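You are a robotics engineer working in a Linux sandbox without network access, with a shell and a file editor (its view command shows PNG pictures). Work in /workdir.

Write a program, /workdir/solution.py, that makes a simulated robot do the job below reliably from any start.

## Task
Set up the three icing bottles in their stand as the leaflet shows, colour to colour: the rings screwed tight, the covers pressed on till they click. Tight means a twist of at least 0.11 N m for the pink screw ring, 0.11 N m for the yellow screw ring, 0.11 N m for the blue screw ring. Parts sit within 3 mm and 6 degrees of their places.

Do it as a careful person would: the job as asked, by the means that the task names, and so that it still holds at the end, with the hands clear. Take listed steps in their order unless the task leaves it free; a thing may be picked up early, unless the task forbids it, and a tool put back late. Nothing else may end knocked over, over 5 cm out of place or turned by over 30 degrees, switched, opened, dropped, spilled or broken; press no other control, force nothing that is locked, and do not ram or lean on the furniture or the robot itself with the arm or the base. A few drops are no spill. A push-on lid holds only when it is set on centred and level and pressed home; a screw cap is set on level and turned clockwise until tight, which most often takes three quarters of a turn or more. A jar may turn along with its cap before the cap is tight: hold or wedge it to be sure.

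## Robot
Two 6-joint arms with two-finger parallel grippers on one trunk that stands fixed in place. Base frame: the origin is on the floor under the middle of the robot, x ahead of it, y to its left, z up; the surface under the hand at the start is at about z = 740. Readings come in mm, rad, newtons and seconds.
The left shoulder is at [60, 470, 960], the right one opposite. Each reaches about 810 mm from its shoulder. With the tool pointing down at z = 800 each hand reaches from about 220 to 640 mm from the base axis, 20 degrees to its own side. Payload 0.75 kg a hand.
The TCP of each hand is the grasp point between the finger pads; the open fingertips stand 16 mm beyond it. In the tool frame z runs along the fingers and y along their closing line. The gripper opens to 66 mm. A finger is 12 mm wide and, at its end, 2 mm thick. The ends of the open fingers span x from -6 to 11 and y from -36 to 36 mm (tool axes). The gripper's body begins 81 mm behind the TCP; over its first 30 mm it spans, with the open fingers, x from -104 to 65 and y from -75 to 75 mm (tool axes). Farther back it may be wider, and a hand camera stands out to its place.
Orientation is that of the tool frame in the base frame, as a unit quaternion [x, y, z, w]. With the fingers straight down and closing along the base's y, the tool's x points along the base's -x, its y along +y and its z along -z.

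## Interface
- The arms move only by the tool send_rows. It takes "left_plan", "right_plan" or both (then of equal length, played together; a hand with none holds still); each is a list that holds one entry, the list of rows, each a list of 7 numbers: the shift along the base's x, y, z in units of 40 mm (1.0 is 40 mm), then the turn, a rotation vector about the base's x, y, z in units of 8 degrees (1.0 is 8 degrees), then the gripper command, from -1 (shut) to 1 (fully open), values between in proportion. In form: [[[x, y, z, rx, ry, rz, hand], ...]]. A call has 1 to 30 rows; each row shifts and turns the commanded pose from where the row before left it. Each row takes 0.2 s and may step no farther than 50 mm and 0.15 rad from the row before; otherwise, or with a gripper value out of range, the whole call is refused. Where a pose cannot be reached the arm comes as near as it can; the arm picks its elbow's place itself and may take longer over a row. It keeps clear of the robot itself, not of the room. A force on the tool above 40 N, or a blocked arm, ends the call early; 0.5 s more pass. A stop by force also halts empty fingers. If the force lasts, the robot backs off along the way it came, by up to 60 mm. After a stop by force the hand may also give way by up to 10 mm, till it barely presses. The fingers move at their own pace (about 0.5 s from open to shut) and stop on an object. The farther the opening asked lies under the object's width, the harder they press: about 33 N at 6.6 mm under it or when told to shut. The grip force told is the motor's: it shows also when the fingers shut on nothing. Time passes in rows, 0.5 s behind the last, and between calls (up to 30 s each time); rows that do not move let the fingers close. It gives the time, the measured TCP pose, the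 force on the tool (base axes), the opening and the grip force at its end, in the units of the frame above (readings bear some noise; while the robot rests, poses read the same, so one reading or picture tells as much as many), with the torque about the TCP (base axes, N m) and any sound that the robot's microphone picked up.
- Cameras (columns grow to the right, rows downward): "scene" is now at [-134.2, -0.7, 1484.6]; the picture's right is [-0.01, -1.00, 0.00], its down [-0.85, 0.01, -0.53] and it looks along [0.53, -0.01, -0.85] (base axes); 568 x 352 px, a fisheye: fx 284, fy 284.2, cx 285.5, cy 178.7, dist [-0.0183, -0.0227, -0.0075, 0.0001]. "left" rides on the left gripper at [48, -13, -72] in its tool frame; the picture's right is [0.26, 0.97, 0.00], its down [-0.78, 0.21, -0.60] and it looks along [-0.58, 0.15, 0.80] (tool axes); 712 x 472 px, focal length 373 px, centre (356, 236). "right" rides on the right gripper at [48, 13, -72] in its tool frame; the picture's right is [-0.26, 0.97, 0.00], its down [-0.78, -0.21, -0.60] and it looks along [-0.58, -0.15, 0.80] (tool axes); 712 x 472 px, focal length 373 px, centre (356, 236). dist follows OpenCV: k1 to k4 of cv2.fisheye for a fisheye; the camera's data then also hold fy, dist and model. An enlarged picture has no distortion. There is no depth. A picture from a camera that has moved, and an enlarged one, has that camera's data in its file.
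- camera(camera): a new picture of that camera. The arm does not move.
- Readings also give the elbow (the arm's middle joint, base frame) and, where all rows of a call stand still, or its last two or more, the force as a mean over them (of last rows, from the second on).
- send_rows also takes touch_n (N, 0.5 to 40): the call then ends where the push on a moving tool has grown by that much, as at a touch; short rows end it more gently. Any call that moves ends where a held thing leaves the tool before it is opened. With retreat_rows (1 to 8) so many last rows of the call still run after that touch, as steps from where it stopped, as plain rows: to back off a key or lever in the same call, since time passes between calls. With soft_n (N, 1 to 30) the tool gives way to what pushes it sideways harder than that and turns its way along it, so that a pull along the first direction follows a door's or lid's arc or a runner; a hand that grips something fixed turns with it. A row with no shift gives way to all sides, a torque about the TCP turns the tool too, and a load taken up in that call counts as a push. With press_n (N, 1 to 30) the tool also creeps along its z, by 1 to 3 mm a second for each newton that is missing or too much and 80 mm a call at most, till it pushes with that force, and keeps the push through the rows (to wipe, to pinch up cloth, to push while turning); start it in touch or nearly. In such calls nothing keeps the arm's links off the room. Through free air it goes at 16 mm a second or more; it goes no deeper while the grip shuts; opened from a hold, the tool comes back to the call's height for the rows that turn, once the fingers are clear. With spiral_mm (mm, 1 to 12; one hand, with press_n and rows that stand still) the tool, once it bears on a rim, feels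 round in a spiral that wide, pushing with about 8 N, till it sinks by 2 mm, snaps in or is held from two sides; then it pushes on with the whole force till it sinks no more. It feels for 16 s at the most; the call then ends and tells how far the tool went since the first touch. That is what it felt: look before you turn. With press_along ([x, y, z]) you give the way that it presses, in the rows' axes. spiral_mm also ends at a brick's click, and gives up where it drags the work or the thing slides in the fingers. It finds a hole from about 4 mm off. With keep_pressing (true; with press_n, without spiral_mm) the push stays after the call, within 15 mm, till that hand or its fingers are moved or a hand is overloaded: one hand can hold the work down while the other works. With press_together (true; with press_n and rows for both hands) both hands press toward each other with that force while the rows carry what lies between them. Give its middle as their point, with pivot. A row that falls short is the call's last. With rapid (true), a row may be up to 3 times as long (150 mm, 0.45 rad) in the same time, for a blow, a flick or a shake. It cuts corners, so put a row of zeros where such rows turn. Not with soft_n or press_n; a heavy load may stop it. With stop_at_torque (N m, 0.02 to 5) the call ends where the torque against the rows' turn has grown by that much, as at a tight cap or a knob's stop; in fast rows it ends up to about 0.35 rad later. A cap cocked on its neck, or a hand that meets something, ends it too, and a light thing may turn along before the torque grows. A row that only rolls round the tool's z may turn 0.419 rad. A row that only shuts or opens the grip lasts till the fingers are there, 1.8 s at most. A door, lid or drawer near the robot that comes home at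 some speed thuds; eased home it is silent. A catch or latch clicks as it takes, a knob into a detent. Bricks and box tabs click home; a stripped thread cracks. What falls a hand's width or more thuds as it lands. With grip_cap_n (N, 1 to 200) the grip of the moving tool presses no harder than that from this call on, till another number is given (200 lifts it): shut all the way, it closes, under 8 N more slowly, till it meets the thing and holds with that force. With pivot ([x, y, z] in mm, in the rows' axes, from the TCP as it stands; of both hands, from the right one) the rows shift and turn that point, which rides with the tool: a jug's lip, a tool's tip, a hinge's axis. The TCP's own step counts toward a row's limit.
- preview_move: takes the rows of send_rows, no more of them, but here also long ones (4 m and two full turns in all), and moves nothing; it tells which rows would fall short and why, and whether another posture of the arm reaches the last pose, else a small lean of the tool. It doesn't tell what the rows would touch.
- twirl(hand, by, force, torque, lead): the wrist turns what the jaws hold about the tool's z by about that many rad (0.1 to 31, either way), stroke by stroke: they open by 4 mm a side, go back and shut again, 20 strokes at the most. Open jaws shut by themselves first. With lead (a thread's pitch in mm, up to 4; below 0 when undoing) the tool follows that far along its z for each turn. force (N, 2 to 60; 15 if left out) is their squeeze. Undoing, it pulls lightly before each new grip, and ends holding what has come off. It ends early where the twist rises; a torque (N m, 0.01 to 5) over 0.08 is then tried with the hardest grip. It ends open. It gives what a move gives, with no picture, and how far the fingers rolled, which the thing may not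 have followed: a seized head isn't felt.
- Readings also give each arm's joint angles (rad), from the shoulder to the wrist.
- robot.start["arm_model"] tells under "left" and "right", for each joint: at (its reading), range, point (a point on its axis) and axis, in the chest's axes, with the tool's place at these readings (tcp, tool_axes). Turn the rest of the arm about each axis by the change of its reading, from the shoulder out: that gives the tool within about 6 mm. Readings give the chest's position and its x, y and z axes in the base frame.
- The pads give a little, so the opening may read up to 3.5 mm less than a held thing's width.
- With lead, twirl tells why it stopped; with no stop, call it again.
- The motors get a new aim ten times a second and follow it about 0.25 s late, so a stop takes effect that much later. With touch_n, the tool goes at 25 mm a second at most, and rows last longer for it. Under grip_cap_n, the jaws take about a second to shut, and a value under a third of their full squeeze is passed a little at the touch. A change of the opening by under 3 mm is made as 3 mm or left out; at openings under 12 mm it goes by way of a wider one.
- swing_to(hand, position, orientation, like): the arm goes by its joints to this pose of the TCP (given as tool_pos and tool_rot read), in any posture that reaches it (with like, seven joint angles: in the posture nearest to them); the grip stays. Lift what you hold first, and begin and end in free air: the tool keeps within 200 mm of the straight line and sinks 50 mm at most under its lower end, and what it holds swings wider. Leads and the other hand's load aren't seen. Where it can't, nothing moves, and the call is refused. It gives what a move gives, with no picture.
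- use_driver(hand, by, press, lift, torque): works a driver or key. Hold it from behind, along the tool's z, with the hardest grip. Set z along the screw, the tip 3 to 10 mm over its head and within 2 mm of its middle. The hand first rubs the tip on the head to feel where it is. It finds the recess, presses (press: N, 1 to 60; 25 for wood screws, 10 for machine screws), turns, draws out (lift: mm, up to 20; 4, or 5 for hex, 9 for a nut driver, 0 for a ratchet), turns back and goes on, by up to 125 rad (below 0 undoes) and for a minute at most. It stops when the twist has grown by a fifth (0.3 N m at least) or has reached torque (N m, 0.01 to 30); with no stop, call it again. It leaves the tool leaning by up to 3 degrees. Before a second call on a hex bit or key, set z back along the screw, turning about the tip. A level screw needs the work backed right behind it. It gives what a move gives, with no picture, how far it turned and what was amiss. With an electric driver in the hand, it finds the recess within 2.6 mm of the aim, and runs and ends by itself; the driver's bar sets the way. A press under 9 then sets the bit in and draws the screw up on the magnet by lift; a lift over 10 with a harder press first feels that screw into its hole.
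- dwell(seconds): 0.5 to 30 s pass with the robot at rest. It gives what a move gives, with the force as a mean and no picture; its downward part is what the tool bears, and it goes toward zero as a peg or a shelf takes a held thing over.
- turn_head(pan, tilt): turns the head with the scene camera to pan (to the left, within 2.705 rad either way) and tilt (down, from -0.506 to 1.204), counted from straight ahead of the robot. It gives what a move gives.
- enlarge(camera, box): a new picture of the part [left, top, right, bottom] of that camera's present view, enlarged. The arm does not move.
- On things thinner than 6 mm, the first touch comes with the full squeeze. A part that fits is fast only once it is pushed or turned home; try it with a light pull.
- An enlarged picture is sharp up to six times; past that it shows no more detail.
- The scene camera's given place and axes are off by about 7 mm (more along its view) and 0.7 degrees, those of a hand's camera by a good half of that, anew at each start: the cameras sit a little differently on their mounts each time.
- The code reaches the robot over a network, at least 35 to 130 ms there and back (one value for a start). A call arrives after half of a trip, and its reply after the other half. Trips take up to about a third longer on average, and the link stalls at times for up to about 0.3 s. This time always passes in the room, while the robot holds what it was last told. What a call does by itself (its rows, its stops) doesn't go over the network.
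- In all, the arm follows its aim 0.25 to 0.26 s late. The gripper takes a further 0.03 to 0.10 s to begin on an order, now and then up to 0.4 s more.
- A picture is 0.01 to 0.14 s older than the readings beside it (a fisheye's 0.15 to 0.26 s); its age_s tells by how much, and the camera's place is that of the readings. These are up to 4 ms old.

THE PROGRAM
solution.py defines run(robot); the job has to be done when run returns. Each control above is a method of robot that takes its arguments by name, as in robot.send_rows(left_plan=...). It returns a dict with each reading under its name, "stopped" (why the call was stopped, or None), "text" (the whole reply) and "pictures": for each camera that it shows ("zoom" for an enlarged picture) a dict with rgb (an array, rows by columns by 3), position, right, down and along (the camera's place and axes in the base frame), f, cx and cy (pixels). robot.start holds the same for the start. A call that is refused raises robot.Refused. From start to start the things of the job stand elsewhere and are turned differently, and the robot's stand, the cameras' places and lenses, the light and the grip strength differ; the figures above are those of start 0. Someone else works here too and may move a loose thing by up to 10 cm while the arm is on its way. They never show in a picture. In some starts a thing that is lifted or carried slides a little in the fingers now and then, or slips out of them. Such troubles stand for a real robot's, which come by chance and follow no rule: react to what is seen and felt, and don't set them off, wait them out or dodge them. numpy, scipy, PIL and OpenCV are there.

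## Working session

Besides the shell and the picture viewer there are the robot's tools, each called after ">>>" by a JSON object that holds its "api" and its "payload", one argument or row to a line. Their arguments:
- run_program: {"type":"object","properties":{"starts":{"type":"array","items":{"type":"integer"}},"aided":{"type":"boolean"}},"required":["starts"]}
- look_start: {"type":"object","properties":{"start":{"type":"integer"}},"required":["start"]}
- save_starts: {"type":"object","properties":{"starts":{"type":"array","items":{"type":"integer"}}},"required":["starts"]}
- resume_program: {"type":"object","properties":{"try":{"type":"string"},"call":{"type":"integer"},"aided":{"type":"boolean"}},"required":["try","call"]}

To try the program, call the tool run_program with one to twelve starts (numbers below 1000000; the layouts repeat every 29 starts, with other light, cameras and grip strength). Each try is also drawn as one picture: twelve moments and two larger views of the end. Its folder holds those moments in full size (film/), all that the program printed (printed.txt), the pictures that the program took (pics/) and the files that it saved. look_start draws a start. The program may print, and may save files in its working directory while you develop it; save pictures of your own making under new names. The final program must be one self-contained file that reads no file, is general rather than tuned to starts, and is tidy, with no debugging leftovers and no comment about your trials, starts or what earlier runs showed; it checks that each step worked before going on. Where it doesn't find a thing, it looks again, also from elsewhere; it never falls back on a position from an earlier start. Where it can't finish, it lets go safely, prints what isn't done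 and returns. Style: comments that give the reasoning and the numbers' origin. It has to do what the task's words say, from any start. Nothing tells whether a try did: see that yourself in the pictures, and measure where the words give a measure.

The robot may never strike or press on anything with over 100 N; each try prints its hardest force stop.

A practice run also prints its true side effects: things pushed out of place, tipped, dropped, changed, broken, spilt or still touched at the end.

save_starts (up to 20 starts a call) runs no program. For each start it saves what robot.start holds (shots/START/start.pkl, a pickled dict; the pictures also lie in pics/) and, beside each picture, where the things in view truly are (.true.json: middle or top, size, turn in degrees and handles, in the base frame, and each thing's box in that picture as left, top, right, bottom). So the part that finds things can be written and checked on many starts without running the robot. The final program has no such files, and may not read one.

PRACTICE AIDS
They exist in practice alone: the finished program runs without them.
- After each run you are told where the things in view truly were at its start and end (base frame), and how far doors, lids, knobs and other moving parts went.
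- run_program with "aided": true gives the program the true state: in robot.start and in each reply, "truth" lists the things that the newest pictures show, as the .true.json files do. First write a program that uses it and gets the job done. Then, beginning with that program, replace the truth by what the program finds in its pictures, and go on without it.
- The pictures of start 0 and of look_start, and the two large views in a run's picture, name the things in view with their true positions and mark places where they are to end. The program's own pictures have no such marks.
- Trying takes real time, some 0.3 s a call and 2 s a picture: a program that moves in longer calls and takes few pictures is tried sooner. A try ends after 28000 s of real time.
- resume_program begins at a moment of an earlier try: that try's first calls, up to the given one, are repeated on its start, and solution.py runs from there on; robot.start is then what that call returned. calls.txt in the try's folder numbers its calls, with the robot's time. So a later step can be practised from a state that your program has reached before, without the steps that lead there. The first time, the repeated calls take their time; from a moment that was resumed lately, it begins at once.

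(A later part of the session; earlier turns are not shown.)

```bash
cd /workdir && wc -l src/*.py dev/j1.py dev/dbg.py && cat src/p1_geom.py src/p2_view.py
```

```text
  168 src/p1_geom.py
  218 src/p2_view.py
  162 src/p3_things.py
  369 src/p4_arm.py
  252 src/p5_world.py
  324 src/p6_hands.py
  138 src/p7_job.py
   35 dev/j1.py
   82 dev/dbg.py
 1748 total
import itertools

import cv2
import numpy as np
from scipy.spatial.transform import Rotation

UP = np.array([0.0, 0.0, 1.0])


# ---------------------------------------------------------------- frames
# A pose is a 4 x 4 matrix in mm. A "step" is six numbers: a shift, then a
# rotation vector about the pose's own origin.

def frame(rotation=None, position=(0, 0, 0)):
    pose = np.eye(4)
    pose[:3, :3] = np.eye(3) if rotation is None else rotation
    pose[:3, 3] = position
    return pose


def turn(vector):
    return cv2.Rodrigues(np.asarray(vector, float))[0]


def turn_vector(rotation):
    return Rotation.from_matrix(rotation).as_rotvec()


def upright(position, yaw=0.0):
    return frame(turn(UP * yaw), position)


def yaw_of(pose):
    return np.arctan2(pose[1, 0], pose[0, 0])


def lean_of(pose):
    return np.arccos(np.clip(pose[2, 2], -1, 1))


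def wrap(angle, period=2 * np.pi):
    return (angle + period / 2) % period - period / 2


def inverse(pose):
    return frame(pose[:3, :3].T, -pose[:3, :3].T @ pose[:3, 3])


def apply(pose, points):
    return np.asarray(points, float) @ pose[:3, :3].T + pose[:3, 3]


def stepped(pose, step):
    return frame(turn(step[3:]) @ pose[:3, :3], pose[:3, 3] + step[:3])


def shifted(pose, shift):
    return frame(pose[:3, :3], pose[:3, 3] + shift)


def step_between(start, end):
    return np.r_[end[:3, 3] - start[:3, 3], turn_vector(end[:3, :3] @ start[:3, :3].T)]


def carry(origin, point):
    """The matrix that restates a step about the origin as a step about the point."""
    matrix = np.eye(6)
    matrix[:3, 3:] = np.cross(np.eye(3), np.asarray(point) - origin).T
    return matrix


def both(rotation):
    """The matrix that turns both halves of a step."""
    return np.kron(np.eye(2), rotation)


def variances(spread):
    return np.diag(np.square(np.asarray(spread, float)))


def unit(vectors):
    return vectors / np.maximum(np.linalg.norm(vectors, axis=-1, keepdims=True), 1e-9)


# ---------------------------------------------------------------- shapes

class Shape:
    """A solid stacked from level sections, and the lines that it shows.

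    A level is (z, radius) for a circle, or (z, radius, half_x, half_y) for a
    rectangle grown by that radius. `creases` numbers the levels whose rim
    shows even inside the outline; `marks` are further lines on level faces,
    each (x, y, *level).
    """
    CORNERS = 48

    def __init__(self, levels, creases=(), marks=(), spacing=1.5):
        self.levels = np.array([tuple(level) + (0,) * (4 - len(level)) for level in levels], float)
        self.height = self.levels[-1, 0]
        self.radius = np.max(self.levels[:, 1] + np.hypot(self.levels[:, 2], self.levels[:, 3]))
        self.mesh = np.array([self.section(*level) for level in self.levels])
        ahead = np.roll(self.mesh, -1, axis=1)
        walls = unit(np.cross(ahead[:-1] - self.mesh[:-1] + ahead[1:] - self.mesh[1:],
                              self.mesh[1:] - self.mesh[:-1] + ahead[1:] - ahead[:-1]))
        flat = np.tile(UP, (self.CORNERS, 1))
        faces = np.concatenate([[-flat], walls, [flat]])
        edges = []      # start, end, the normals of the two faces that meet there, always shown
        for i, ring in enumerate(self.mesh):
            convex = np.all(faces[i + 1][:, 2] >= faces[i][:, 2] - 1e-6)
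            if convex or i in creases:
                edges.append((ring, ahead[i], faces[i], faces[i + 1], i in creases))
        for i, wall in enumerate(walls):
            edges.append((self.mesh[i], self.mesh[i + 1], wall, np.roll(wall, 1, axis=0), False))
        for x, y, *level in marks:
            ring = self.section(*level) + (x, y, 0)
            edges.append((ring, np.roll(ring, -1, axis=0), flat, flat, True))
        rows = []
        for starts, ends, first, second, shown in edges:
            for a, b, n1, n2 in zip(starts, ends, first, second):
                length = np.linalg.norm(b - a)
                count = max(1, round(length / spacing))
                for k in range(count if length > 0.3 else 0):
                    rows.append(np.r_[a + (b - a) * (k + 0.5) / count, (b - a) / length, n1, n2,
                                      shown, length / count])
        rows = np.array(rows)
        self.points, self.tangents, self.first, self.second = np.split(rows[:, :12], 4, axis=1)
        self.shown, self.lengths = rows[:, 12] > 0, rows[:, 13]
        self.marked = np.all(self.first == self.second, axis=1) & self.shown

    def section(self, z, radius, half_x=0.0, half_y=0.0):
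        angle = (np.arange(self.CORNERS) + 0.5) * 2 * np.pi / self.CORNERS
        cos, sin = np.cos(angle), np.sin(angle)
        return np.c_[half_x * np.sign(cos) + radius * cos, half_y * np.sign(sin) + radius * sin,
                     np.full(self.CORNERS, z)]

    def holds(self, points, margin=0.0):
        """Which of these points (own frame) lie in the solid grown by the margin."""
        z = points[..., 2]
        radius, half_x, half_y = (np.interp(z, self.levels[:, 0], self.levels[:, k]) for k in (1, 2, 3))
        x, y = np.abs(points[..., 0]) - half_x, np.abs(points[..., 1]) - half_y
        out = np.hypot(np.maximum(x, 0), np.maximum(y, 0)) + np.minimum(np.maximum(x, y), 0) - radius
        return (out < margin) & (z > -margin) & (z < self.height + margin)

    def lines_seen_from(self, eye):
        """The samples on the outline and on open creases, for an eye in the own frame."""
        sight = eye - self.points
        first = np.einsum('ij,ij->i', sight, self.first) > 0
        second = np.einsum('ij,ij->i', sight, self.second) > 0
        index = np.flatnonzero((first != second) | (self.shown & first))
        reach = np.geomspace(0.6, self.height + self.radius, 24)
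        rays = self.points[index, None] + unit(sight[index])[:, None] * reach[:, None]
        rays[..., 2] += 1.5 * self.marked[index, None]      # a mark may lie a little sunk
        return index[~self.holds(rays, -0.12).any(axis=1)]

    def face_seen_from(self, eye):
        """Points on the side that faces an eye (own frame), well inside the outline."""
        if self.height < self.radius / 2:       # a flat thing shows its top
            rim = self.points[(self.points[:, 2] > self.height - 0.01) & ~self.marked]
            return rim[::1 + len(rim) // 40] * (0.88, 0.88, 1)
        towards = np.arctan2(eye[1], eye[0])
        points = []
        for z in np.linspace(0.15, 0.8, 5) * self.height:
            ring = self.section(z, *(np.interp(z, self.levels[:, 0], self.levels[:, k]) for k in (1, 2, 3)))
            for aside in (-0.6, 0, 0.6):
                way = np.array([np.cos(towards + aside), np.sin(towards + aside), 0])
                points.append(UP * z + 0.85 * np.max(ring @ way) * way)
        return np.array(points)



# ---------------------------------------------------------------- pictures

def given_eye(picture):
    """The camera's pose as the robot tells it: x right, y down, z along the view."""
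    axes = np.array([picture['right'], picture['down'], picture['along']]).T
    return frame(Rotation.from_matrix(axes).as_matrix(), picture['position'])


def stitched(zooms, f):
    """Enlargements from one standpoint, joined into one picture of focal length f."""
    axes = given_eye(zooms[0])[:3, :3]
    warps, corners = [], []
    for zoom in zooms:
        lens = np.array([[zoom['f'], 0, zoom['cx'] - 0.5], [0, zoom['f'], zoom['cy'] - 0.5], [0, 0, 1]])
        warps.append(np.diag([f, f, 1.0]) @ axes.T @ given_eye(zoom)[:3, :3] @ np.linalg.inv(lens))
        box = np.array([[0, 0], [1, 0], [0, 1], [1, 1.0]]) * zoom['rgb'].shape[1::-1]
        corners.extend(cv2.perspectiveTransform(box[None], warps[-1])[0])
    left, top = np.floor(np.min(corners, axis=0))
    width, height = (np.max(corners, axis=0) - (left, top)).astype(int)
    rgb = np.full((height, width, 3), np.median(zooms[0]['rgb']), np.uint8)
    for zoom, warp in zip(zooms, warps):
        cv2.warpPerspective(zoom['rgb'], np.array([[1, 0, -left], [0, 1, -top], [0, 0, 1]]) @ warp,
                            (width, height), rgb, cv2.INTER_LINEAR, cv2.BORDER_TRANSPARENT)
    return dict(zooms[0], rgb=rgb, f=f, cx=0.5 - left, cy=0.5 - top)


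def sampled(image, pixels):
    """The image's values at pixels of any array shape."""
    flat = pixels.reshape(-1, 2).astype(np.float32)
    block = np.pad(flat, ((0, -len(flat) % 1024), (0, 0))).reshape(-1, 1024, 2)
    values = cv2.remap(image, block, None, cv2.INTER_LINEAR).reshape((-1,) + image.shape[2:])
    return values[:len(flat)].reshape(pixels.shape[:-1] + image.shape[2:])


class Fit:
    """A shape matched to a picture."""

    def __init__(self, pose, support, length, information):
        self.pose = pose
        self.support = support          # share of the visible lines that lie on an edge
        self.length = length            # mm of line in view
        self.information = information  # inverse covariance of a step, from the picture alone


class View:
    """One undistorted picture, with the pose of its camera and its colour edges."""

    def __init__(self, picture, eye, grey=None):
        self.rgb = np.ascontiguousarray(picture['rgb'])
        self.size = np.array(self.rgb.shape[1::-1])
        self.f = picture['f']
        self.centre = np.array([picture['cx'], picture['cy']]) - 0.5
        self.eye = eye
        self.grey = grey                                      # how the bare table looks
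        self.free = np.ones(self.rgb.shape[:2], np.uint8)     # 0 where fingers hide the view
        # Taken relative to its surroundings, an edge counts the same in any
        # light and colour cast. Changes of colour weigh more than changes of
        # brightness, which shadows also make.
        opponent = np.array([[0.33, 0.33, 0.33], [1.2, -1.2, 0], [0.5, 0.5, -1]], np.float32)
        self.smooth = cv2.GaussianBlur(self.rgb.astype(np.float32), (0, 0), 0.9)
        surroundings = cv2.blur(self.smooth, (25, 25)) + 0.35 * float(np.median(self.rgb[::3, ::3]))
        self.slopes = [cv2.transform(cv2.Scharr(self.smooth, cv2.CV_32F, dx, 1 - dx, scale=1 / 32) / surroundings,
                                     opponent) for dx in (1, 0)]
        self.grain = max(float(np.median(np.linalg.norm(self.slopes[0][::3, ::3], axis=2))), 0.002)
        self.edge_maps = {}

    def project(self, points):
        local = apply(inverse(self.eye), points)
        return self.centre + self.f * local[..., :2] / np.maximum(local[..., 2:], 1.0)

    def scale_at(self, point):
        """Pixels per mm."""
        return self.f / max(apply(inverse(self.eye), point)[2], 30.0)

    def is_open(self, pixels):
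        """Which pixels lie in the picture and not on a finger."""
        inside = np.all((pixels > 2) & (pixels < self.size - 3), axis=-1)
        at = np.clip(np.rint(pixels), 0, self.size - 1).astype(int)
        return inside & (self.free[at[..., 1], at[..., 0]] > 0)

    def sees(self, points, others=()):
        """Which points show in the picture, given other things as (shape, pose)."""
        eye = self.eye[:3, 3]
        seen = self.is_open(self.project(points)) & ((points - eye) @ self.eye[:3, 2] > 20)
        for shape, pose in others:
            middle = apply(pose, UP * shape.height / 2)
            size = np.hypot(shape.radius, shape.height / 2) + 1
            ways = unit(eye - points)
            nearest = np.sum((middle - points) * ways, axis=1)
            close = seen & (np.linalg.norm(points + nearest[:, None] * ways - middle, axis=1) < size)
            if close.any():
                reach = np.maximum(nearest[close, None] + np.linspace(-size, size, 48), 1.0)
                rays = apply(inverse(pose), points[close, None] + ways[close, None] * reach[..., None])
                seen[close] = ~shape.holds(rays, np.where(reach > 5, 0.8, -0.1)).any(axis=1)
        return seen

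    def lines(self, shape, pose, others=()):
        """The shape's visible line samples: points, pixels, normals in the picture, lengths."""
        index = shape.lines_seen_from(apply(inverse(pose), self.eye[:3, 3]))
        index = index[self.sees(apply(pose, shape.points[index]), others)]
        points = apply(pose, shape.points[index])
        pixels = self.project(points)
        along = self.project(points + 0.05 * shape.tangents[index] @ pose[:3, :3].T) - pixels
        return points, pixels, unit(along)[:, ::-1] * (1, -1), shape.lengths[index]

    def face(self, shape, pose, others=()):
        points = apply(pose, shape.face_seen_from(apply(inverse(pose), self.eye[:3, 3])))
        return points[self.sees(points, others)]

    def likeness(self, paint, points):
        """How well the picture's colour at each point matches the paint, from 0 to 1."""
        logs = np.log((sampled(self.smooth, self.project(points)) + 3) / (self.grey + 3))
        colours = logs @ np.array([[1 / 3, 1 / 3, 1 / 3], [1, -1, 0], [0, 1, -1]]).T
        low, high = np.array(paint).T
        outside = np.maximum(np.maximum(low - colours, colours - high), 0) / (0.25, 0.05, 0.07)
        return np.exp(-0.5 * np.sum(outside ** 2, axis=-1))

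    def paint_share(self, paint, shape, pose, others=()):
        """How much of the side in view has this paint; a half if the side is hidden."""
        points = self.face(shape, pose, others)
        return self.likeness(paint, points).mean() if len(points) > 2 else 0.5

    def edge_strength(self, pixels, normals):
        """The colour slope across each line less half that along it, in units of the grain.

        `pixels` holds a row of trial places for each of the normals.
        """
        dx, dy = (sampled(slope, pixels) for slope in self.slopes)
        nx, ny = (normals[:, k, None, None].astype(np.float32) for k in (0, 1))
        across = np.linalg.norm(dx * nx + dy * ny, axis=2)
        along = np.linalg.norm(dx * ny - dy * nx, axis=2)
        return np.maximum(across - 0.5 * along, 0) / self.grain * self.is_open(pixels)

    def edge_near(self, pixels, reach):
        """How clear an edge lies within `reach` pixels of each place, from 0 to 1."""
        if reach not in self.edge_maps:
            square = sum(np.einsum('ijk,ijk->ij', slope, slope) for slope in self.slopes) / self.grain ** 2
            self.edge_maps[reach] = cv2.dilate(square / (square + 50), np.ones((2 * reach + 1,) * 2))
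        return sampled(self.edge_maps[reach], pixels)

    def nearest_edges(self, pixels, normals, width):
        """For each line sample: how far along its normal the edge lies, and how clear it is."""
        offsets = np.linspace(-2.5 * width, 2.5 * width, 31)
        strength = self.edge_strength(pixels[:, None] + normals[:, None] * offsets[:, None], normals)
        before, peak, after = strength[:, :-2], strength[:, 1:-1], strength[:, 2:]
        merit = ((peak >= before) & (peak > after)) * peak / (peak + 8) \
            * np.exp(-0.5 * (offsets[1:-1] / width) ** 2)
        row, best = np.arange(len(pixels)), merit.argmax(axis=1)
        before, peak, after = before[row, best], peak[row, best], after[row, best]
        fine = np.clip(0.5 * (after - before) / np.maximum(2 * peak - before - after, 1e-6), -1, 1)
        clear = peak ** 2 / (peak ** 2 + 9) * (merit[row, best] > 0)
        return offsets[best + 1] + fine * (offsets[1] - offsets[0]), clear

    def pixel_shift(self, points, normals, origin):
        """How far each sample moves along its normal for a step about the origin."""
        local = apply(inverse(self.eye), points)
        depth = local[:, 2:]
        pull = np.c_[normals, -np.sum(normals * local[:, :2], axis=1, keepdims=True) / depth] \
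            * self.f / depth @ self.eye[:3, :3].T
        return np.c_[pull, np.cross(points - origin, pull)]

    def candidates(self, shape, paint, pose, reach, count):
        """Level shifts of the pose, up to `reach` mm along x and y, with the paint inside and edges around."""
        eye = apply(inverse(pose), self.eye[:3, 3])
        face = apply(pose, shape.face_seen_from(eye))
        outline = apply(pose, shape.points[shape.lines_seen_from(eye)])
        outline = outline[np.linspace(0, len(outline) - 1, 24).astype(int)]
        xs, ys = (np.arange(-r, r + 1, 3.0) for r in np.broadcast_to(reach, 2))
        shifts = np.stack(np.meshgrid(xs, ys, [0.0], indexing='ij'), axis=-1)[:, :, 0]
        score = self.likeness(paint, face[len(face) // 2] + shifts)
        likely = score > 0.05
        places = shifts[likely][:, None]
        if not len(places):
            return []
        slack = int(np.ceil(1.5 * self.scale_at(pose[:3, 3])))
        score[~likely] = 0
        score[likely] = self.likeness(paint, face + places).mean(axis=1) \
            * self.edge_near(self.project(outline + places), slack).mean(axis=1)
        peaks = (score >= cv2.dilate(score, np.ones((5, 5)))) & (score > 0.15)
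        best = np.argsort(-score[peaks])[:count]
        return [shifted(pose, shift) for shift in shifts[peaks][best]]

    def search(self, shape, pose, reach, axes=np.eye(3)[:2], others=()):
        """The pose, shifted up to `reach` mm along two axes, whose lines meet the most edges."""
        points, pixels, normals, lengths = self.lines(shape, pose, others)
        if len(points) < 10:
            return pose
        few = slice(None, None, 1 + len(points) // 130)
        pitch = 1.8 / self.scale_at(points.mean(axis=0))
        ticks = np.linspace(-reach, reach, min(2 * int(reach / pitch) + 3, 61))
        shifts = np.array(list(itertools.product(ticks, ticks))) @ axes
        strength = self.edge_strength(self.project(points[few, None] + shifts), normals[few])
        score = lengths[few] @ (strength ** 2 / (strength ** 2 + 16))
        score *= 1 - 0.1 * np.sum(shifts ** 2, axis=1) / reach ** 2
        return shifted(pose, shifts[score.argmax()])

    def fit(self, shape, pose, covariance, others=(), width=4.0):
        """Draws the shape's lines onto the nearest edges, by a step of about this covariance."""
        prior, stiffness = pose, np.linalg.inv(covariance)
        for width in np.geomspace(width, 1.2, 8):
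            points, pixels, normals, lengths = self.lines(shape, pose, others)
            if len(points) < 8:
                return Fit(pose, 0.0, 0.0, np.zeros((6, 6)))
            miss, clear = self.nearest_edges(pixels, normals, width)
            rows = self.pixel_shift(points, normals, pose[:3, 3])
            away = step_between(pose, prior)
            step = np.zeros(6)
            for _ in range(3):
                # Neighbouring samples err together: about 4 mm of line count
                # as one reading that is good to half a pixel.
                weight = lengths * clear / (1 + ((miss - rows @ step) / (0.6 * width)) ** 2) ** 2
                information = rows.T @ (rows * weight[:, None])
                step = np.linalg.solve(information + stiffness, rows.T @ (weight * miss) + stiffness @ away)
            pose = stepped(pose, step)
        support = lengths @ (clear * (np.abs(miss - rows @ step) < 1.5)) / lengths.sum()
        return Fit(pose, support, lengths.sum(), information)
```

```bash
cd /workdir && cat src/p3_things.py src/p4_arm.py
```

```text
# ---------------------------------------------------------------- the things of the job
# Sizes are in mm and were measured on enlarged pictures of the parts.

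TABLE = 740.0           # the task's height of the table
BOARD = TABLE + 14      # the top of the two boards that the parts are laid out on
COLOURS = ('pink', 'yellow', 'blue')
NOZZLE_OF = {'pink': 'silver', 'yellow': 'gold', 'blue': 'black'}       # the leaflet's step 4
POCKET_X = {'pink': -80.0, 'yellow': 0.0, 'blue': 80.0}     # along the stand, as its dots show
POCKET_Z, DOT_Y = 14.0, -38.5
THREAD_TURNS, PITCH = 3, 3.0


def rounded_box(half_x, half_y, height, radius):
    x, y = half_x - radius, half_y - radius
    return [(0, 0.1, x, y), (0.3 * radius, 0.7 * radius, x, y), (radius, radius, x, y),
            (height - radius, radius, x, y), (height - 0.3 * radius, 0.7 * radius, x, y), (height, 0.1, x, y)]


def nozzle(at_28, tip, creases=()):
    return Shape([(0, 11.2), (1.3, 11.2), (1.31, 9.4), (11.8, 9.27), (28, at_28), (34, tip)], creases, spacing=1)


STAND = Shape(rounded_box(125, 54.8, 40, 2.6), spacing=3,
              marks=[(x, DOT_Y, 40.3, 8) for x in POCKET_X.values()]
              + [(x, 0, 39, 0.1, 18.9, 18.9) for x in POCKET_X.values()])
DOT = Shape([(0, 8), (0.3, 8)])
BOTTLE = Shape(rounded_box(18, 18, 64.3, 4.3) + [(64.31, 13.3), (68.3, 11.75), (80.5, 11.75), (82, 11.2)],
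               creases=[9], marks=[(0, 0, 81, 7.9)], spacing=2)
COUPLER = Shape([(0, 7.2), (10, 7.7), (10.01, 11.57), (13, 11.57), (13.01, 7.6), (19, 7.5), (24, 6.22)],
                creases=[3], marks=[(0, 0, 24, 4.87)], spacing=1)
NOZZLES = {'silver': nozzle(3.75, 2.1, creases=[2]), 'gold': nozzle(5.9, 3.7), 'black': nozzle(7.2, 5.5)}
RING = Shape([(0, 16.45), (3, 16.8), (16.45, 16.8), (19, 15.9), (19.01, 12.2), (24, 12.2), (25.55, 11.2)],
             marks=[(0, 0, 25.55, 9.95)])
COVER = Shape([(0, 14.85), (30.6, 14.9), (35.05, 13.03)], creases=[2])

# A paint is a box of colours relative to the bare table, in natural logarithms:
# brightness, red over green, green over blue. Lit and shaded sides both fit in.
PLASTIC = {'pink': ((-0.7, 0.3), (0.42, 0.7), (-0.28, -0.05)),
           'yellow': ((-1.0, 0.0), (0.1, 0.29), (1.0, 2.3)),
           'blue': ((-1.0, 0.0), (-0.75, -0.2), (-0.62, -0.35))}
PALE = {'pink': ((-0.5, 0.3), (0.26, 0.46), (-0.15, 0.02)),
        'yellow': ((-0.5, 0.3), (0.06, 0.19), (0.48, 0.8)),
        'blue': ((-0.6, 0.2), (-0.33, -0.12), (-0.28, -0.1))}
METAL = {'silver': ((-0.7, 0.1), (0.0, 0.24), (0.0, 0.33)),
         'gold': ((-1.5, -0.5), (0.2, 0.55), (1.0, 2.8)),
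         'black': ((-3.0, -1.4), (-0.1, 0.4), (-0.1, 0.55))}
WHITE = ((-0.3, 0.5), (-0.02, 0.11), (-0.02, 0.14))
WALNUT = ((-1.5, -0.4), (0.2, 0.45), (0.12, 0.45))


class Placed:
    """A pose that the belief may correct."""

    def __init__(self, pose=None):
        self.pose = pose

    def correct(self, step):
        if self.pose is not None:
            self.pose = stepped(self.pose, step)


class Thing(Placed):
    """A part of the set. Its pose is that of the middle of its underside.

    The pose is in the frame of the holder: the arm that grips it, the part
    that it has been set on, or None for a thing that stands loose.
    """

    def __init__(self, name, shape, paint, waist=None, levels=(BOARD, TABLE)):
        super().__init__()
        self.name, self.shape, self.paint = name, shape, paint
        self.waist = waist          # the height at which the fingers take it
        self.levels = levels        # the heights at which it may stand loose
        self.round = not shape.levels[:, 2].any()
        self.holder = None

    def place(self):
        return self.pose if self.holder is None else self.holder.place() @ self.pose

    def links(self, point):
        """How its own errors and those of its holders shift the point."""
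        own = carry(self.place()[:3, 3], point)
        if self.holder is None:
            return [(self, own)]
        return [(self, own @ both(self.holder.place()[:3, :3]))] + self.holder.links(point)

    def is_located(self):
        return self.pose is not None and (not isinstance(self.holder, Thing) or self.holder.is_located())

    def in_hand(self):
        return isinstance(self.holder, Arm)

    def middle(self):
        return apply(self.place(), UP * self.shape.height / 2)

    def top(self):
        return apply(self.place(), UP * self.shape.height)[2]

    def width(self):
        levels = self.shape.levels
        return 2 * np.interp(self.waist, levels[:, 0], levels[:, 1] + levels[:, 3])


class Seat:
    """Where a part belongs on another.

    `entry` is how far above the seat the two first have to fit. Below the
    height `bite` the part is caught by its guide and will not fall off.
    """

    def __init__(self, base, position, entry=0.0, bite=0.0):
        self.base, self.pose, self.entry, self.bite = base, upright(position), entry, bite

    def place(self):
        return self.base.place() @ self.pose


class Belief:
    """How unsure the poses and the calibration are, and how their errors go together.

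    This is a Kalman filter. Each member has six errors. A measurement is
    described by links: pairs of a member and the matrix that takes its errors
    to the measured step.
    """

    def __init__(self):
        self.slots = {}
        self.covariance = np.zeros((0, 0))

    def fade(self, member, keep, spread):
        """Keeps a share of what is known of the member and adds new doubt."""
        if member not in self.slots:
            self.slots[member] = slice(len(self.covariance), len(self.covariance) + 6)
            self.covariance = np.pad(self.covariance, (0, 6))
        slot = self.slots[member]
        self.covariance[slot] *= keep
        self.covariance[:, slot] *= keep
        self.covariance[slot, slot] += variances(spread)

    def rows(self, links):
        rows = np.zeros((6, len(self.covariance)))
        for member, matrix in links:
            rows[:, self.slots[member]] += matrix
        return rows

    def doubt(self, links):
        rows = self.rows(links)
        return rows @ self.covariance @ rows.T

    def weight(self, links, information):
        """The inverse covariance of a measured step; the information may be singular."""
        return information @ np.linalg.inv(np.eye(6) + self.doubt(links) @ information)

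    def learn(self, links, miss, information):
        shared = self.covariance @ self.rows(links).T
        gain = shared @ self.weight(links, information)
        self.covariance -= gain @ shared.T
        self.covariance = (self.covariance + self.covariance.T) / 2
        for member, slot in self.slots.items():
            member.correct(gain[slot] @ miss)


# ---------------------------------------------------------------- the arms

OPEN = 66.0     # mm, the widest opening of the fingers


class Trouble(Exception):
    """A step did not go as planned."""


def pointing(azimuth, tilt):
    """Tool axes with the fingers down, leaning ahead by tilt, closing level and across the azimuth."""
    return turn(UP * azimuth) @ turn((0, -tilt, 0)) @ np.diag([-1.0, 1.0, -1.0])


class Chain:
    """The geometry of one arm."""
    JOINTS = [0, 1, 3, 4, 5, 6]     # the third reading belongs to no joint
    REACH = 598.0                   # shoulder to wrist; stretched out it is 606
    LEAST_BEND = 0.45               # a straighter wrist makes the forearm spin

    def __init__(self, start, hand):
        model = start['arm_model'][hand]
        chest = frame(np.array(start['chest axes']).T, start['chest position'])
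        self.rest, self.limits, points, axes = (np.array(model[key])[self.JOINTS]
                                                for key in ('at', 'range', 'point', 'axis'))
        self.points, self.axes = apply(chest, points), unit(axes @ chest[:3, :3].T)
        self.tool = chest @ frame(Rotation.from_matrix(np.array(model['tool_axes']).T).as_matrix(), model['tcp'])
        self.shoulder = self.points[1]
        self.wrist = apply(inverse(self.tool), self.points[4])

    def forward(self, joints):
        """The tool's pose, and a point and the direction of each joint's axis."""
        rotation, shift, points, axes = np.eye(3), np.zeros(3), [], []
        for point, axis, angle in zip(self.points, self.axes, joints - self.rest):
            points.append(rotation @ point + shift)
            axes.append(rotation @ axis)
            rotation = rotation @ turn(axis * angle)
            shift = points[-1] - rotation @ point
        return frame(rotation, shift) @ self.tool, np.array(points), np.array(axes)

    def pose(self, joints):
        return self.forward(joints)[0]

    def jacobian(self, joints, point):
        """The step about the point for a radian of each joint."""
        _, points, axes = self.forward(joints)
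        return np.vstack([np.cross(axes, point - points).T, axes.T])

    def solve(self, pose, joints):
        """The joint angles for a pose, in the posture of the given ones."""
        weights = np.array([1, 1, 1, 200, 200, 200.0])
        for _ in range(40):
            reached, points, axes = self.forward(joints)
            miss = step_between(reached, pose) * weights
            if np.abs(miss).max() < 0.01:
                break
            rows = np.vstack([np.cross(axes, reached[:3, 3] - points).T, axes.T]) * weights[:, None]
            step = np.linalg.solve(rows.T @ rows + np.eye(6), rows.T @ miss)
            joints = joints + step * min(1, 0.3 / np.abs(step).max())
        return joints

    def stretch(self, pose):
        return np.linalg.norm(apply(pose, self.wrist) - self.shoulder)

    def bearing(self, point):
        return np.arctan2(point[1] - self.shoulder[1], point[0] - self.shoulder[0])

    def posture(self, pose):
        """Joint angles for the pose with the elbow up and the wrist bent down, or None."""
        if not 200 < self.stretch(pose) < self.REACH:
            return None
        guess = np.array([self.rest[0], 0.5, 1.2, 0, 1.2, 0])
        guess[0] += self.axes[0, 2] * wrap(self.bearing(apply(pose, self.wrist)) - self.bearing(self.points[4]))
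        guess[5] = turn_vector(self.pose(guess)[:3, :3].T @ pose[:3, :3]) @ self.tool[:3, :3].T @ self.axes[5]
        joints = self.solve(pose, guess)
        fits = np.abs(step_between(self.pose(joints), pose)).max() < 0.02 and joints[4] > self.LEAST_BEND \
            and np.all((joints > self.limits[:, 0] + 0.1) & (joints < self.limits[:, 1] - 0.1))
        return joints if fits else None


class Fingers:
    """The two wedge fingers in the tool frame, as measured in the hand pictures.

    Corners are (x, distance outward from the opening, z).
    """
    TIP = [(8.1, 0, 16), (8.1, 1.8, 16), (-1.6, 0, 16), (-1.6, 1.8, 16)]
    WEDGE = TIP + [(20.5, 6.2, -48), (20.5, 30, -48), (-23.6, 6.2, -48), (-23.6, 30, -48)]
    KNUCKLE = [(x, y, z) for x, z in ((17, -26), (27, -33), (31, -42), (31, -60), (0, -60)) for y in (4.5, 42)]
    EDGES = [((8.1, 1.8, 16), (14.25, 14.9, -14)), ((8.1, -0.05, 16), (-1.6, -0.05, 16)),
             ((-1.6, -0.05, 16), (-17.4, 4.3, -30))]

    def __init__(self, opening):
        self.opening = opening
        shares = np.linspace(0.12, 0.88, 12)[:, None]
        ends = [pair for edge in self.EDGES for pair in self.sides(edge)]
        self.points = np.vstack([a + (b - a) * shares for a, b in ends])
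        self.tangents = np.repeat([unit(b - a) for a, b in ends], len(shares), axis=0)
        self.lengths = np.repeat([np.linalg.norm(b - a) / 15 for a, b in ends], len(shares))

    def sides(self, corners):
        return [(np.array(corners) + (0, self.opening / 2, 0)) * (1, side, 1) for side in (1, -1)]

    def lines_seen_from(self, eye):
        """From 40 mm of opening on, the hand's camera sees all these edges."""
        return np.arange(len(self.points))

    def hide(self, view, tool):
        for corners in self.sides(self.WEDGE) + self.sides(self.KNUCKLE):
            hull = cv2.convexHull(np.rint(view.project(apply(tool, corners))).astype(np.int32))
            cv2.fillConvexPoly(view.free, hull, 0)
        view.free = cv2.erode(view.free, np.ones((7, 7)))


class Angles:
    """Six joint errors that the belief may correct."""

    def __init__(self):
        self.value = np.zeros(6)

    def correct(self, step):
        self.value = self.value + step


class Arm:
    """One arm with its camera. All poses here are true ones: the readings' errors are taken out.

    A joint comes to rest off its aim: by the sag, and by the slack of its friction to the
    one side or the other. The aims allow for both, so the arm stops where it is meant to.
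    """
    SLACK = np.array([3, 21, 6, 3.5, 3.7, 3.5]) / 1000  # rad, measured on slow moves there and back
    SAG = np.array([0, -21, -2, 0, -4, 0]) / 1000       # rad, to begin with; each move tells more
    LEAST = np.array([0.3, 1.2, 0.7, 1.2, 0.7, 3]) / 1000   # rad: smaller moves are left out
    PLAY = np.array([0.7, 0.8, 1, 2, 2, 2]) / 1000      # rad: error that changes from place to place

    def __init__(self, robot, hand, belief):
        self.robot, self.hand, self.belief = robot, hand, belief
        self.chain = Chain(robot.start, hand)
        self.joints = self.chain.rest.copy()
        self.sag = self.SAG
        self.guess_aim()
        self.opening = self.asked_opening = OPEN
        self.reply, self.sounds = robot.start, ''
        self.grey = None
        self.given_mount = inverse(self.chain.tool) @ given_eye(robot.start['pictures'][hand])
        self.offsets, self.play, self.mount = Angles(), Angles(), Placed(self.given_mount)
        # The task gives 2 to 6 degrees for the tool, most of it in the wrist,
        # and about 4 mm and 0.4 degrees for the camera on its mount.
        belief.fade(self.offsets, 0, np.radians([1, 0.7, 0.7, 2, 1.5, 3.5]))
        belief.fade(self.play, 0, self.PLAY)
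        belief.fade(self.mount, 0, [3, 3, 3, 0.005, 0.005, 0.005])

    # ---- where it is

    def true_joints(self):
        return self.joints + self.offsets.value + self.play.value

    def tool(self):
        return self.chain.pose(self.true_joints())

    place = tool

    def eye(self):
        return self.tool() @ self.mount.pose

    def links(self, point):
        """How the joints' errors shift a point that the hand carries."""
        joints = self.chain.jacobian(self.true_joints(), point)
        return [(self.offsets, joints), (self.play, joints)]

    def eye_links(self, point):
        """How the calibration's errors shift what the camera shows at the point."""
        mount = carry(self.eye()[:3, 3], point) @ both(self.tool()[:3, :3])
        return [(member, -matrix) for member, matrix in self.links(point) + [(self.mount, mount)]]

    def call(self, name, **arguments):
        """Calls the robot and takes in the readings."""
        self.reply = reply = getattr(self.robot, name)(**arguments)
        before = self.joints
        # The position is read to 0.1 mm, the angles only to a milliradian: both are weighed.
        joints = np.array(reply[self.hand + '_joint angles'])[Chain.JOINTS]
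        read = frame(Rotation.from_quat(reply[self.hand + '_tool_rot']).as_matrix(), reply[self.hand + '_tool_pos'])
        pose = self.chain.pose(joints)
        weights = 1 / np.array([0.12, 0.12, 0.12, 0.0012, 0.0012, 0.0012])
        rows = self.chain.jacobian(joints, pose[:3, 3]) * weights[:, None]
        self.joints = joints + np.linalg.solve(rows.T @ rows + np.eye(6) / 0.0006 ** 2,
                                               rows.T @ (step_between(pose, read) * weights))
        self.opening = reply[self.hand + '_opening']
        self.sounds += reply.get('heard') or ''
        keep = np.exp(-np.linalg.norm(self.joints - before) / 0.3 - 0.03)
        self.play.value = self.play.value * keep
        self.belief.fade(self.play, keep, self.PLAY * np.sqrt(1 - keep ** 2))
        return reply

    def view(self, masked=True):
        picture = self.robot.camera(camera=self.hand)['pictures'][self.hand]
        view = View(picture, self.eye(), self.grey)
        if masked:
            Fingers(self.opening).hide(view, self.tool())
        return view

    # ---- the aim, which is the pose that the motors are told

    def guess_aim(self):
        """At the start and after a stop the robot sets the aim by itself, so that the hand barely presses."""
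        self.aim, self.aim_is_known = self.chain.pose(self.joints + self.sag), False

    def renew_aim(self):
        """Gives the aim outright, in free air. From then on the rows' sum tells it exactly."""
        self.call('swing_to', hand=self.hand, position=self.aim[:3, 3].tolist(),
                  orientation=Rotation.from_matrix(self.aim[:3, :3]).as_quat().tolist(),
                  like=np.insert(self.joints, 2, 0).tolist())
        self.aim_is_known = True

    def lead(self):
        """How far each joint's aim lies ahead of the joint."""
        return self.chain.solve(self.aim, self.joints) - self.joints

    def send(self, steps, **options):
        """Sends steps of the aim as rows, split where they are too long for one."""
        rows = []
        for step in steps:
            parts = int(max(np.linalg.norm(step[:3]) / 48, np.linalg.norm(step[3:]) / 0.1401)) + 1
            row = np.r_[step[:3] / 40 / parts, np.degrees(step[3:]) / 8 / parts, 2 * self.asked_opening / OPEN - 1]
            rows += [row.tolist()] * parts
            self.aim = stepped(self.aim, step)
        for first in range(0, len(rows), 30):
            reply = self.call('send_rows', **{self.hand + '_plan': [rows[first:first + 30]]}, **options)
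            if reply['stopped']:
                self.guess_aim()
                break
        return reply

    def send_aims(self, aims, **options):
        """Takes the aim through a list of joint angles, one row each."""
        poses = [self.aim] + [self.chain.pose(joints) for joints in aims]
        return self.send([step_between(*pair) for pair in zip(poses, poses[1:])], **options)

    def relax(self):
        """Takes all strain out of the joints, so that nothing springs or creeps."""
        lead = self.lead()
        self.send_aims(self.joints + np.linspace(lead, self.sag, 4)[1:])

    # ---- moving

    def follow(self, path, loaded=False):
        """Goes through a list of true joint angles, one row each. A load makes the joints lag."""
        errors = self.offsets.value + self.play.value
        here, lead, ways, runs, aims = self.joints, self.lead(), np.zeros(6), np.zeros(6), []
        for joints in path:
            step = joints - errors - here
            step *= np.abs(step) > self.LEAST
            runs = np.where(step * ways < 0, 0, runs) + np.abs(step)
            ways = np.where(step, np.sign(step), ways)
            before, lead = lead, np.where(step, self.sag + ways * self.SLACK, lead)
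            if not aims:    # a jerk would throw the joints anywhere in their slack, so it is taken up gently
                aims = [here + before + (lead - before) * share for share in (0.5, 0.9)]
            here = here + step
            aims.append(here + lead)
        aims[-1:] = [aims[-2] + (aims[-1] - aims[-2]) * share for share in (0.5, 0.85, 1)]
        if self.send_aims(aims)['stopped']:
            raise Trouble(f'the {self.hand} arm was stopped on its way')
        if not loaded:      # a joint that has run a fair way stands at the edge of its slack
            self.sag = self.sag + np.minimum(runs / 0.02, 1) * (self.lead() - ways * self.SLACK - self.sag)
            self.note_sag()
        self.ways, self.runs = ways, runs

    def note_sag(self):
        """In free air no joint can stand farther from its aim than the sag and the slack allow."""
        lead = self.lead()
        self.sag = np.clip(self.sag, lead - self.SLACK, lead + self.SLACK)

    def line_to(self, pose, pace, start=None):
        """Joint angles along the straight line to the pose, `pace` mm apart."""
        joints = self.true_joints() if start is None else start
        begin = self.chain.pose(joints)
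        step = step_between(begin, pose)
        count = int(max(np.linalg.norm(step[:3]), 250 * np.linalg.norm(step[3:])) / pace) + 1
        path = []
        for k in range(1, count + 1):
            joints = self.chain.solve(stepped(begin, step * k / count), joints)
            path.append(joints)
        return path

    def slide(self, pose, pace=10.0, loaded=False):
        self.follow(self.line_to(pose, pace), loaded)

    def raised(self, pose, height):
        """The pose lifted to the height, drawn in toward the shoulder if the arm is too short for that."""
        pose = shifted(pose, UP * max(height - pose[2, 3], 0))
        inward = unit((self.chain.shoulder - pose[:3, 3]) * (1, 1, 0))
        while self.chain.stretch(pose) > Chain.REACH - 3:
            pose = shifted(pose, 2 * inward)
        return pose

    def travel(self, pose, height):
        """Rises to the height, swings over by the joints and comes down to the pose."""
        if not self.aim_is_known:
            if self.tool()[2, 3] < height - 5:
                self.slide(self.raised(self.tool(), height), 20)
            self.renew_aim()
        path = self.line_to(self.raised(self.tool(), height), 20)
        end = self.chain.posture(pose)
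        if end is None:
            raise Trouble(f'the {self.hand} arm does not reach that place')
        over = self.chain.solve(self.raised(pose, height), end)
        count = int(np.max(np.abs(over - path[-1]) / (0.06, 0.06, 0.08, 0.11, 0.11, 0.11))) + 1
        path += list(np.linspace(path[-1], over, count + 1)[1:])
        self.follow(path + self.line_to(pose, 15, over))

    def home_in(self, point, target):
        """Lowers the point (tool frame) to the target in short steps, steering as it goes.

        While the arm keeps sinking, its joints stay at the edges of their slack and follow small
        changes to within half a millimetre. Only the base joint may have to turn back.
        """
        sag = self.sag
        for _ in range(16):
            place = apply(self.tool(), point)
            miss = target - place
            if miss[2] > -1:
                break
            across = self.chain.jacobian(self.true_joints(), place)[:3, 0]
            swing = miss @ across / (across @ across)
            step = 0.6 * (miss - swing * across) * (1, 1, 0) + UP * max(miss[2], min(miss[2] / 4, -2.5))
            slack = self.lead()[0] - self.sag[0]
            if swing * slack > 0:
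                step += 0.8 * swing * across
            elif abs(swing) * np.linalg.norm(across) > 0.45:
                step += (0.8 * (np.sign(swing) * self.SLACK[0] - slack) + 0.5 * swing) * across
            if self.send([np.r_[step / 3, 0, 0, 0]] * 3)['stopped'] or (self.lead() - sag - self.SLACK)[1] > 0.025:
                raise Trouble(f'the {self.hand} hand has come down on something')
            self.note_sag()

    def push(self, step, count, **options):
        """Takes a straight step in so many rows, and tells whether a stop has ended it."""
        start = self.aim
        if not self.send([step / count] * count, **options)['stopped']:
            return False
        # Such a stop leaves the aim on the step's line.
        self.aim = stepped(start, step * (step_between(start, self.aim) @ step) / (step @ step))
        return True

    def feel_down(self, depth, force):
        return self.push(np.r_[-UP * depth, 0, 0, 0], min(int(depth) + 1, 30), touch_n=force)

    def roll(self):
        """How far the last joint is turned, clockwise as seen from behind the hand."""
        return self.joints[5] * np.sign(self.chain.axes[5] @ self.chain.tool[:3, 2])

    def roll_by(self, angle, **options):
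        """Turns the last joint alone. About any axis but the aim's own, the hand would wander off."""
        return self.push(np.r_[0, 0, 0, self.aim[:3, 2] * angle], int(abs(angle) / 0.1401) + 1, **options)

    def twist(self):
        """The clockwise twist that the hand applies, with the friction of the last joint in it."""
        return -np.dot(self.reply[self.hand + '_moment'], self.aim[:3, 2])

    def lean_on(self, depth):
        """Presses down harder, as for this many mm. Each joint is aimed ahead by its share of the load,
        since a straight step would make the soft arm skid sideways."""
        shares = -self.chain.jacobian(self.joints, self.chain.pose(self.joints)[:3, 3])[2]
        step = shares * depth / (shares @ shares)
        return self.send_aims(self.joints + self.lead() + np.outer((0.5, 1), step))

    def grip(self, opening, **options):
        self.asked_opening = opening
        return self.send([np.zeros(6)], **options)
```

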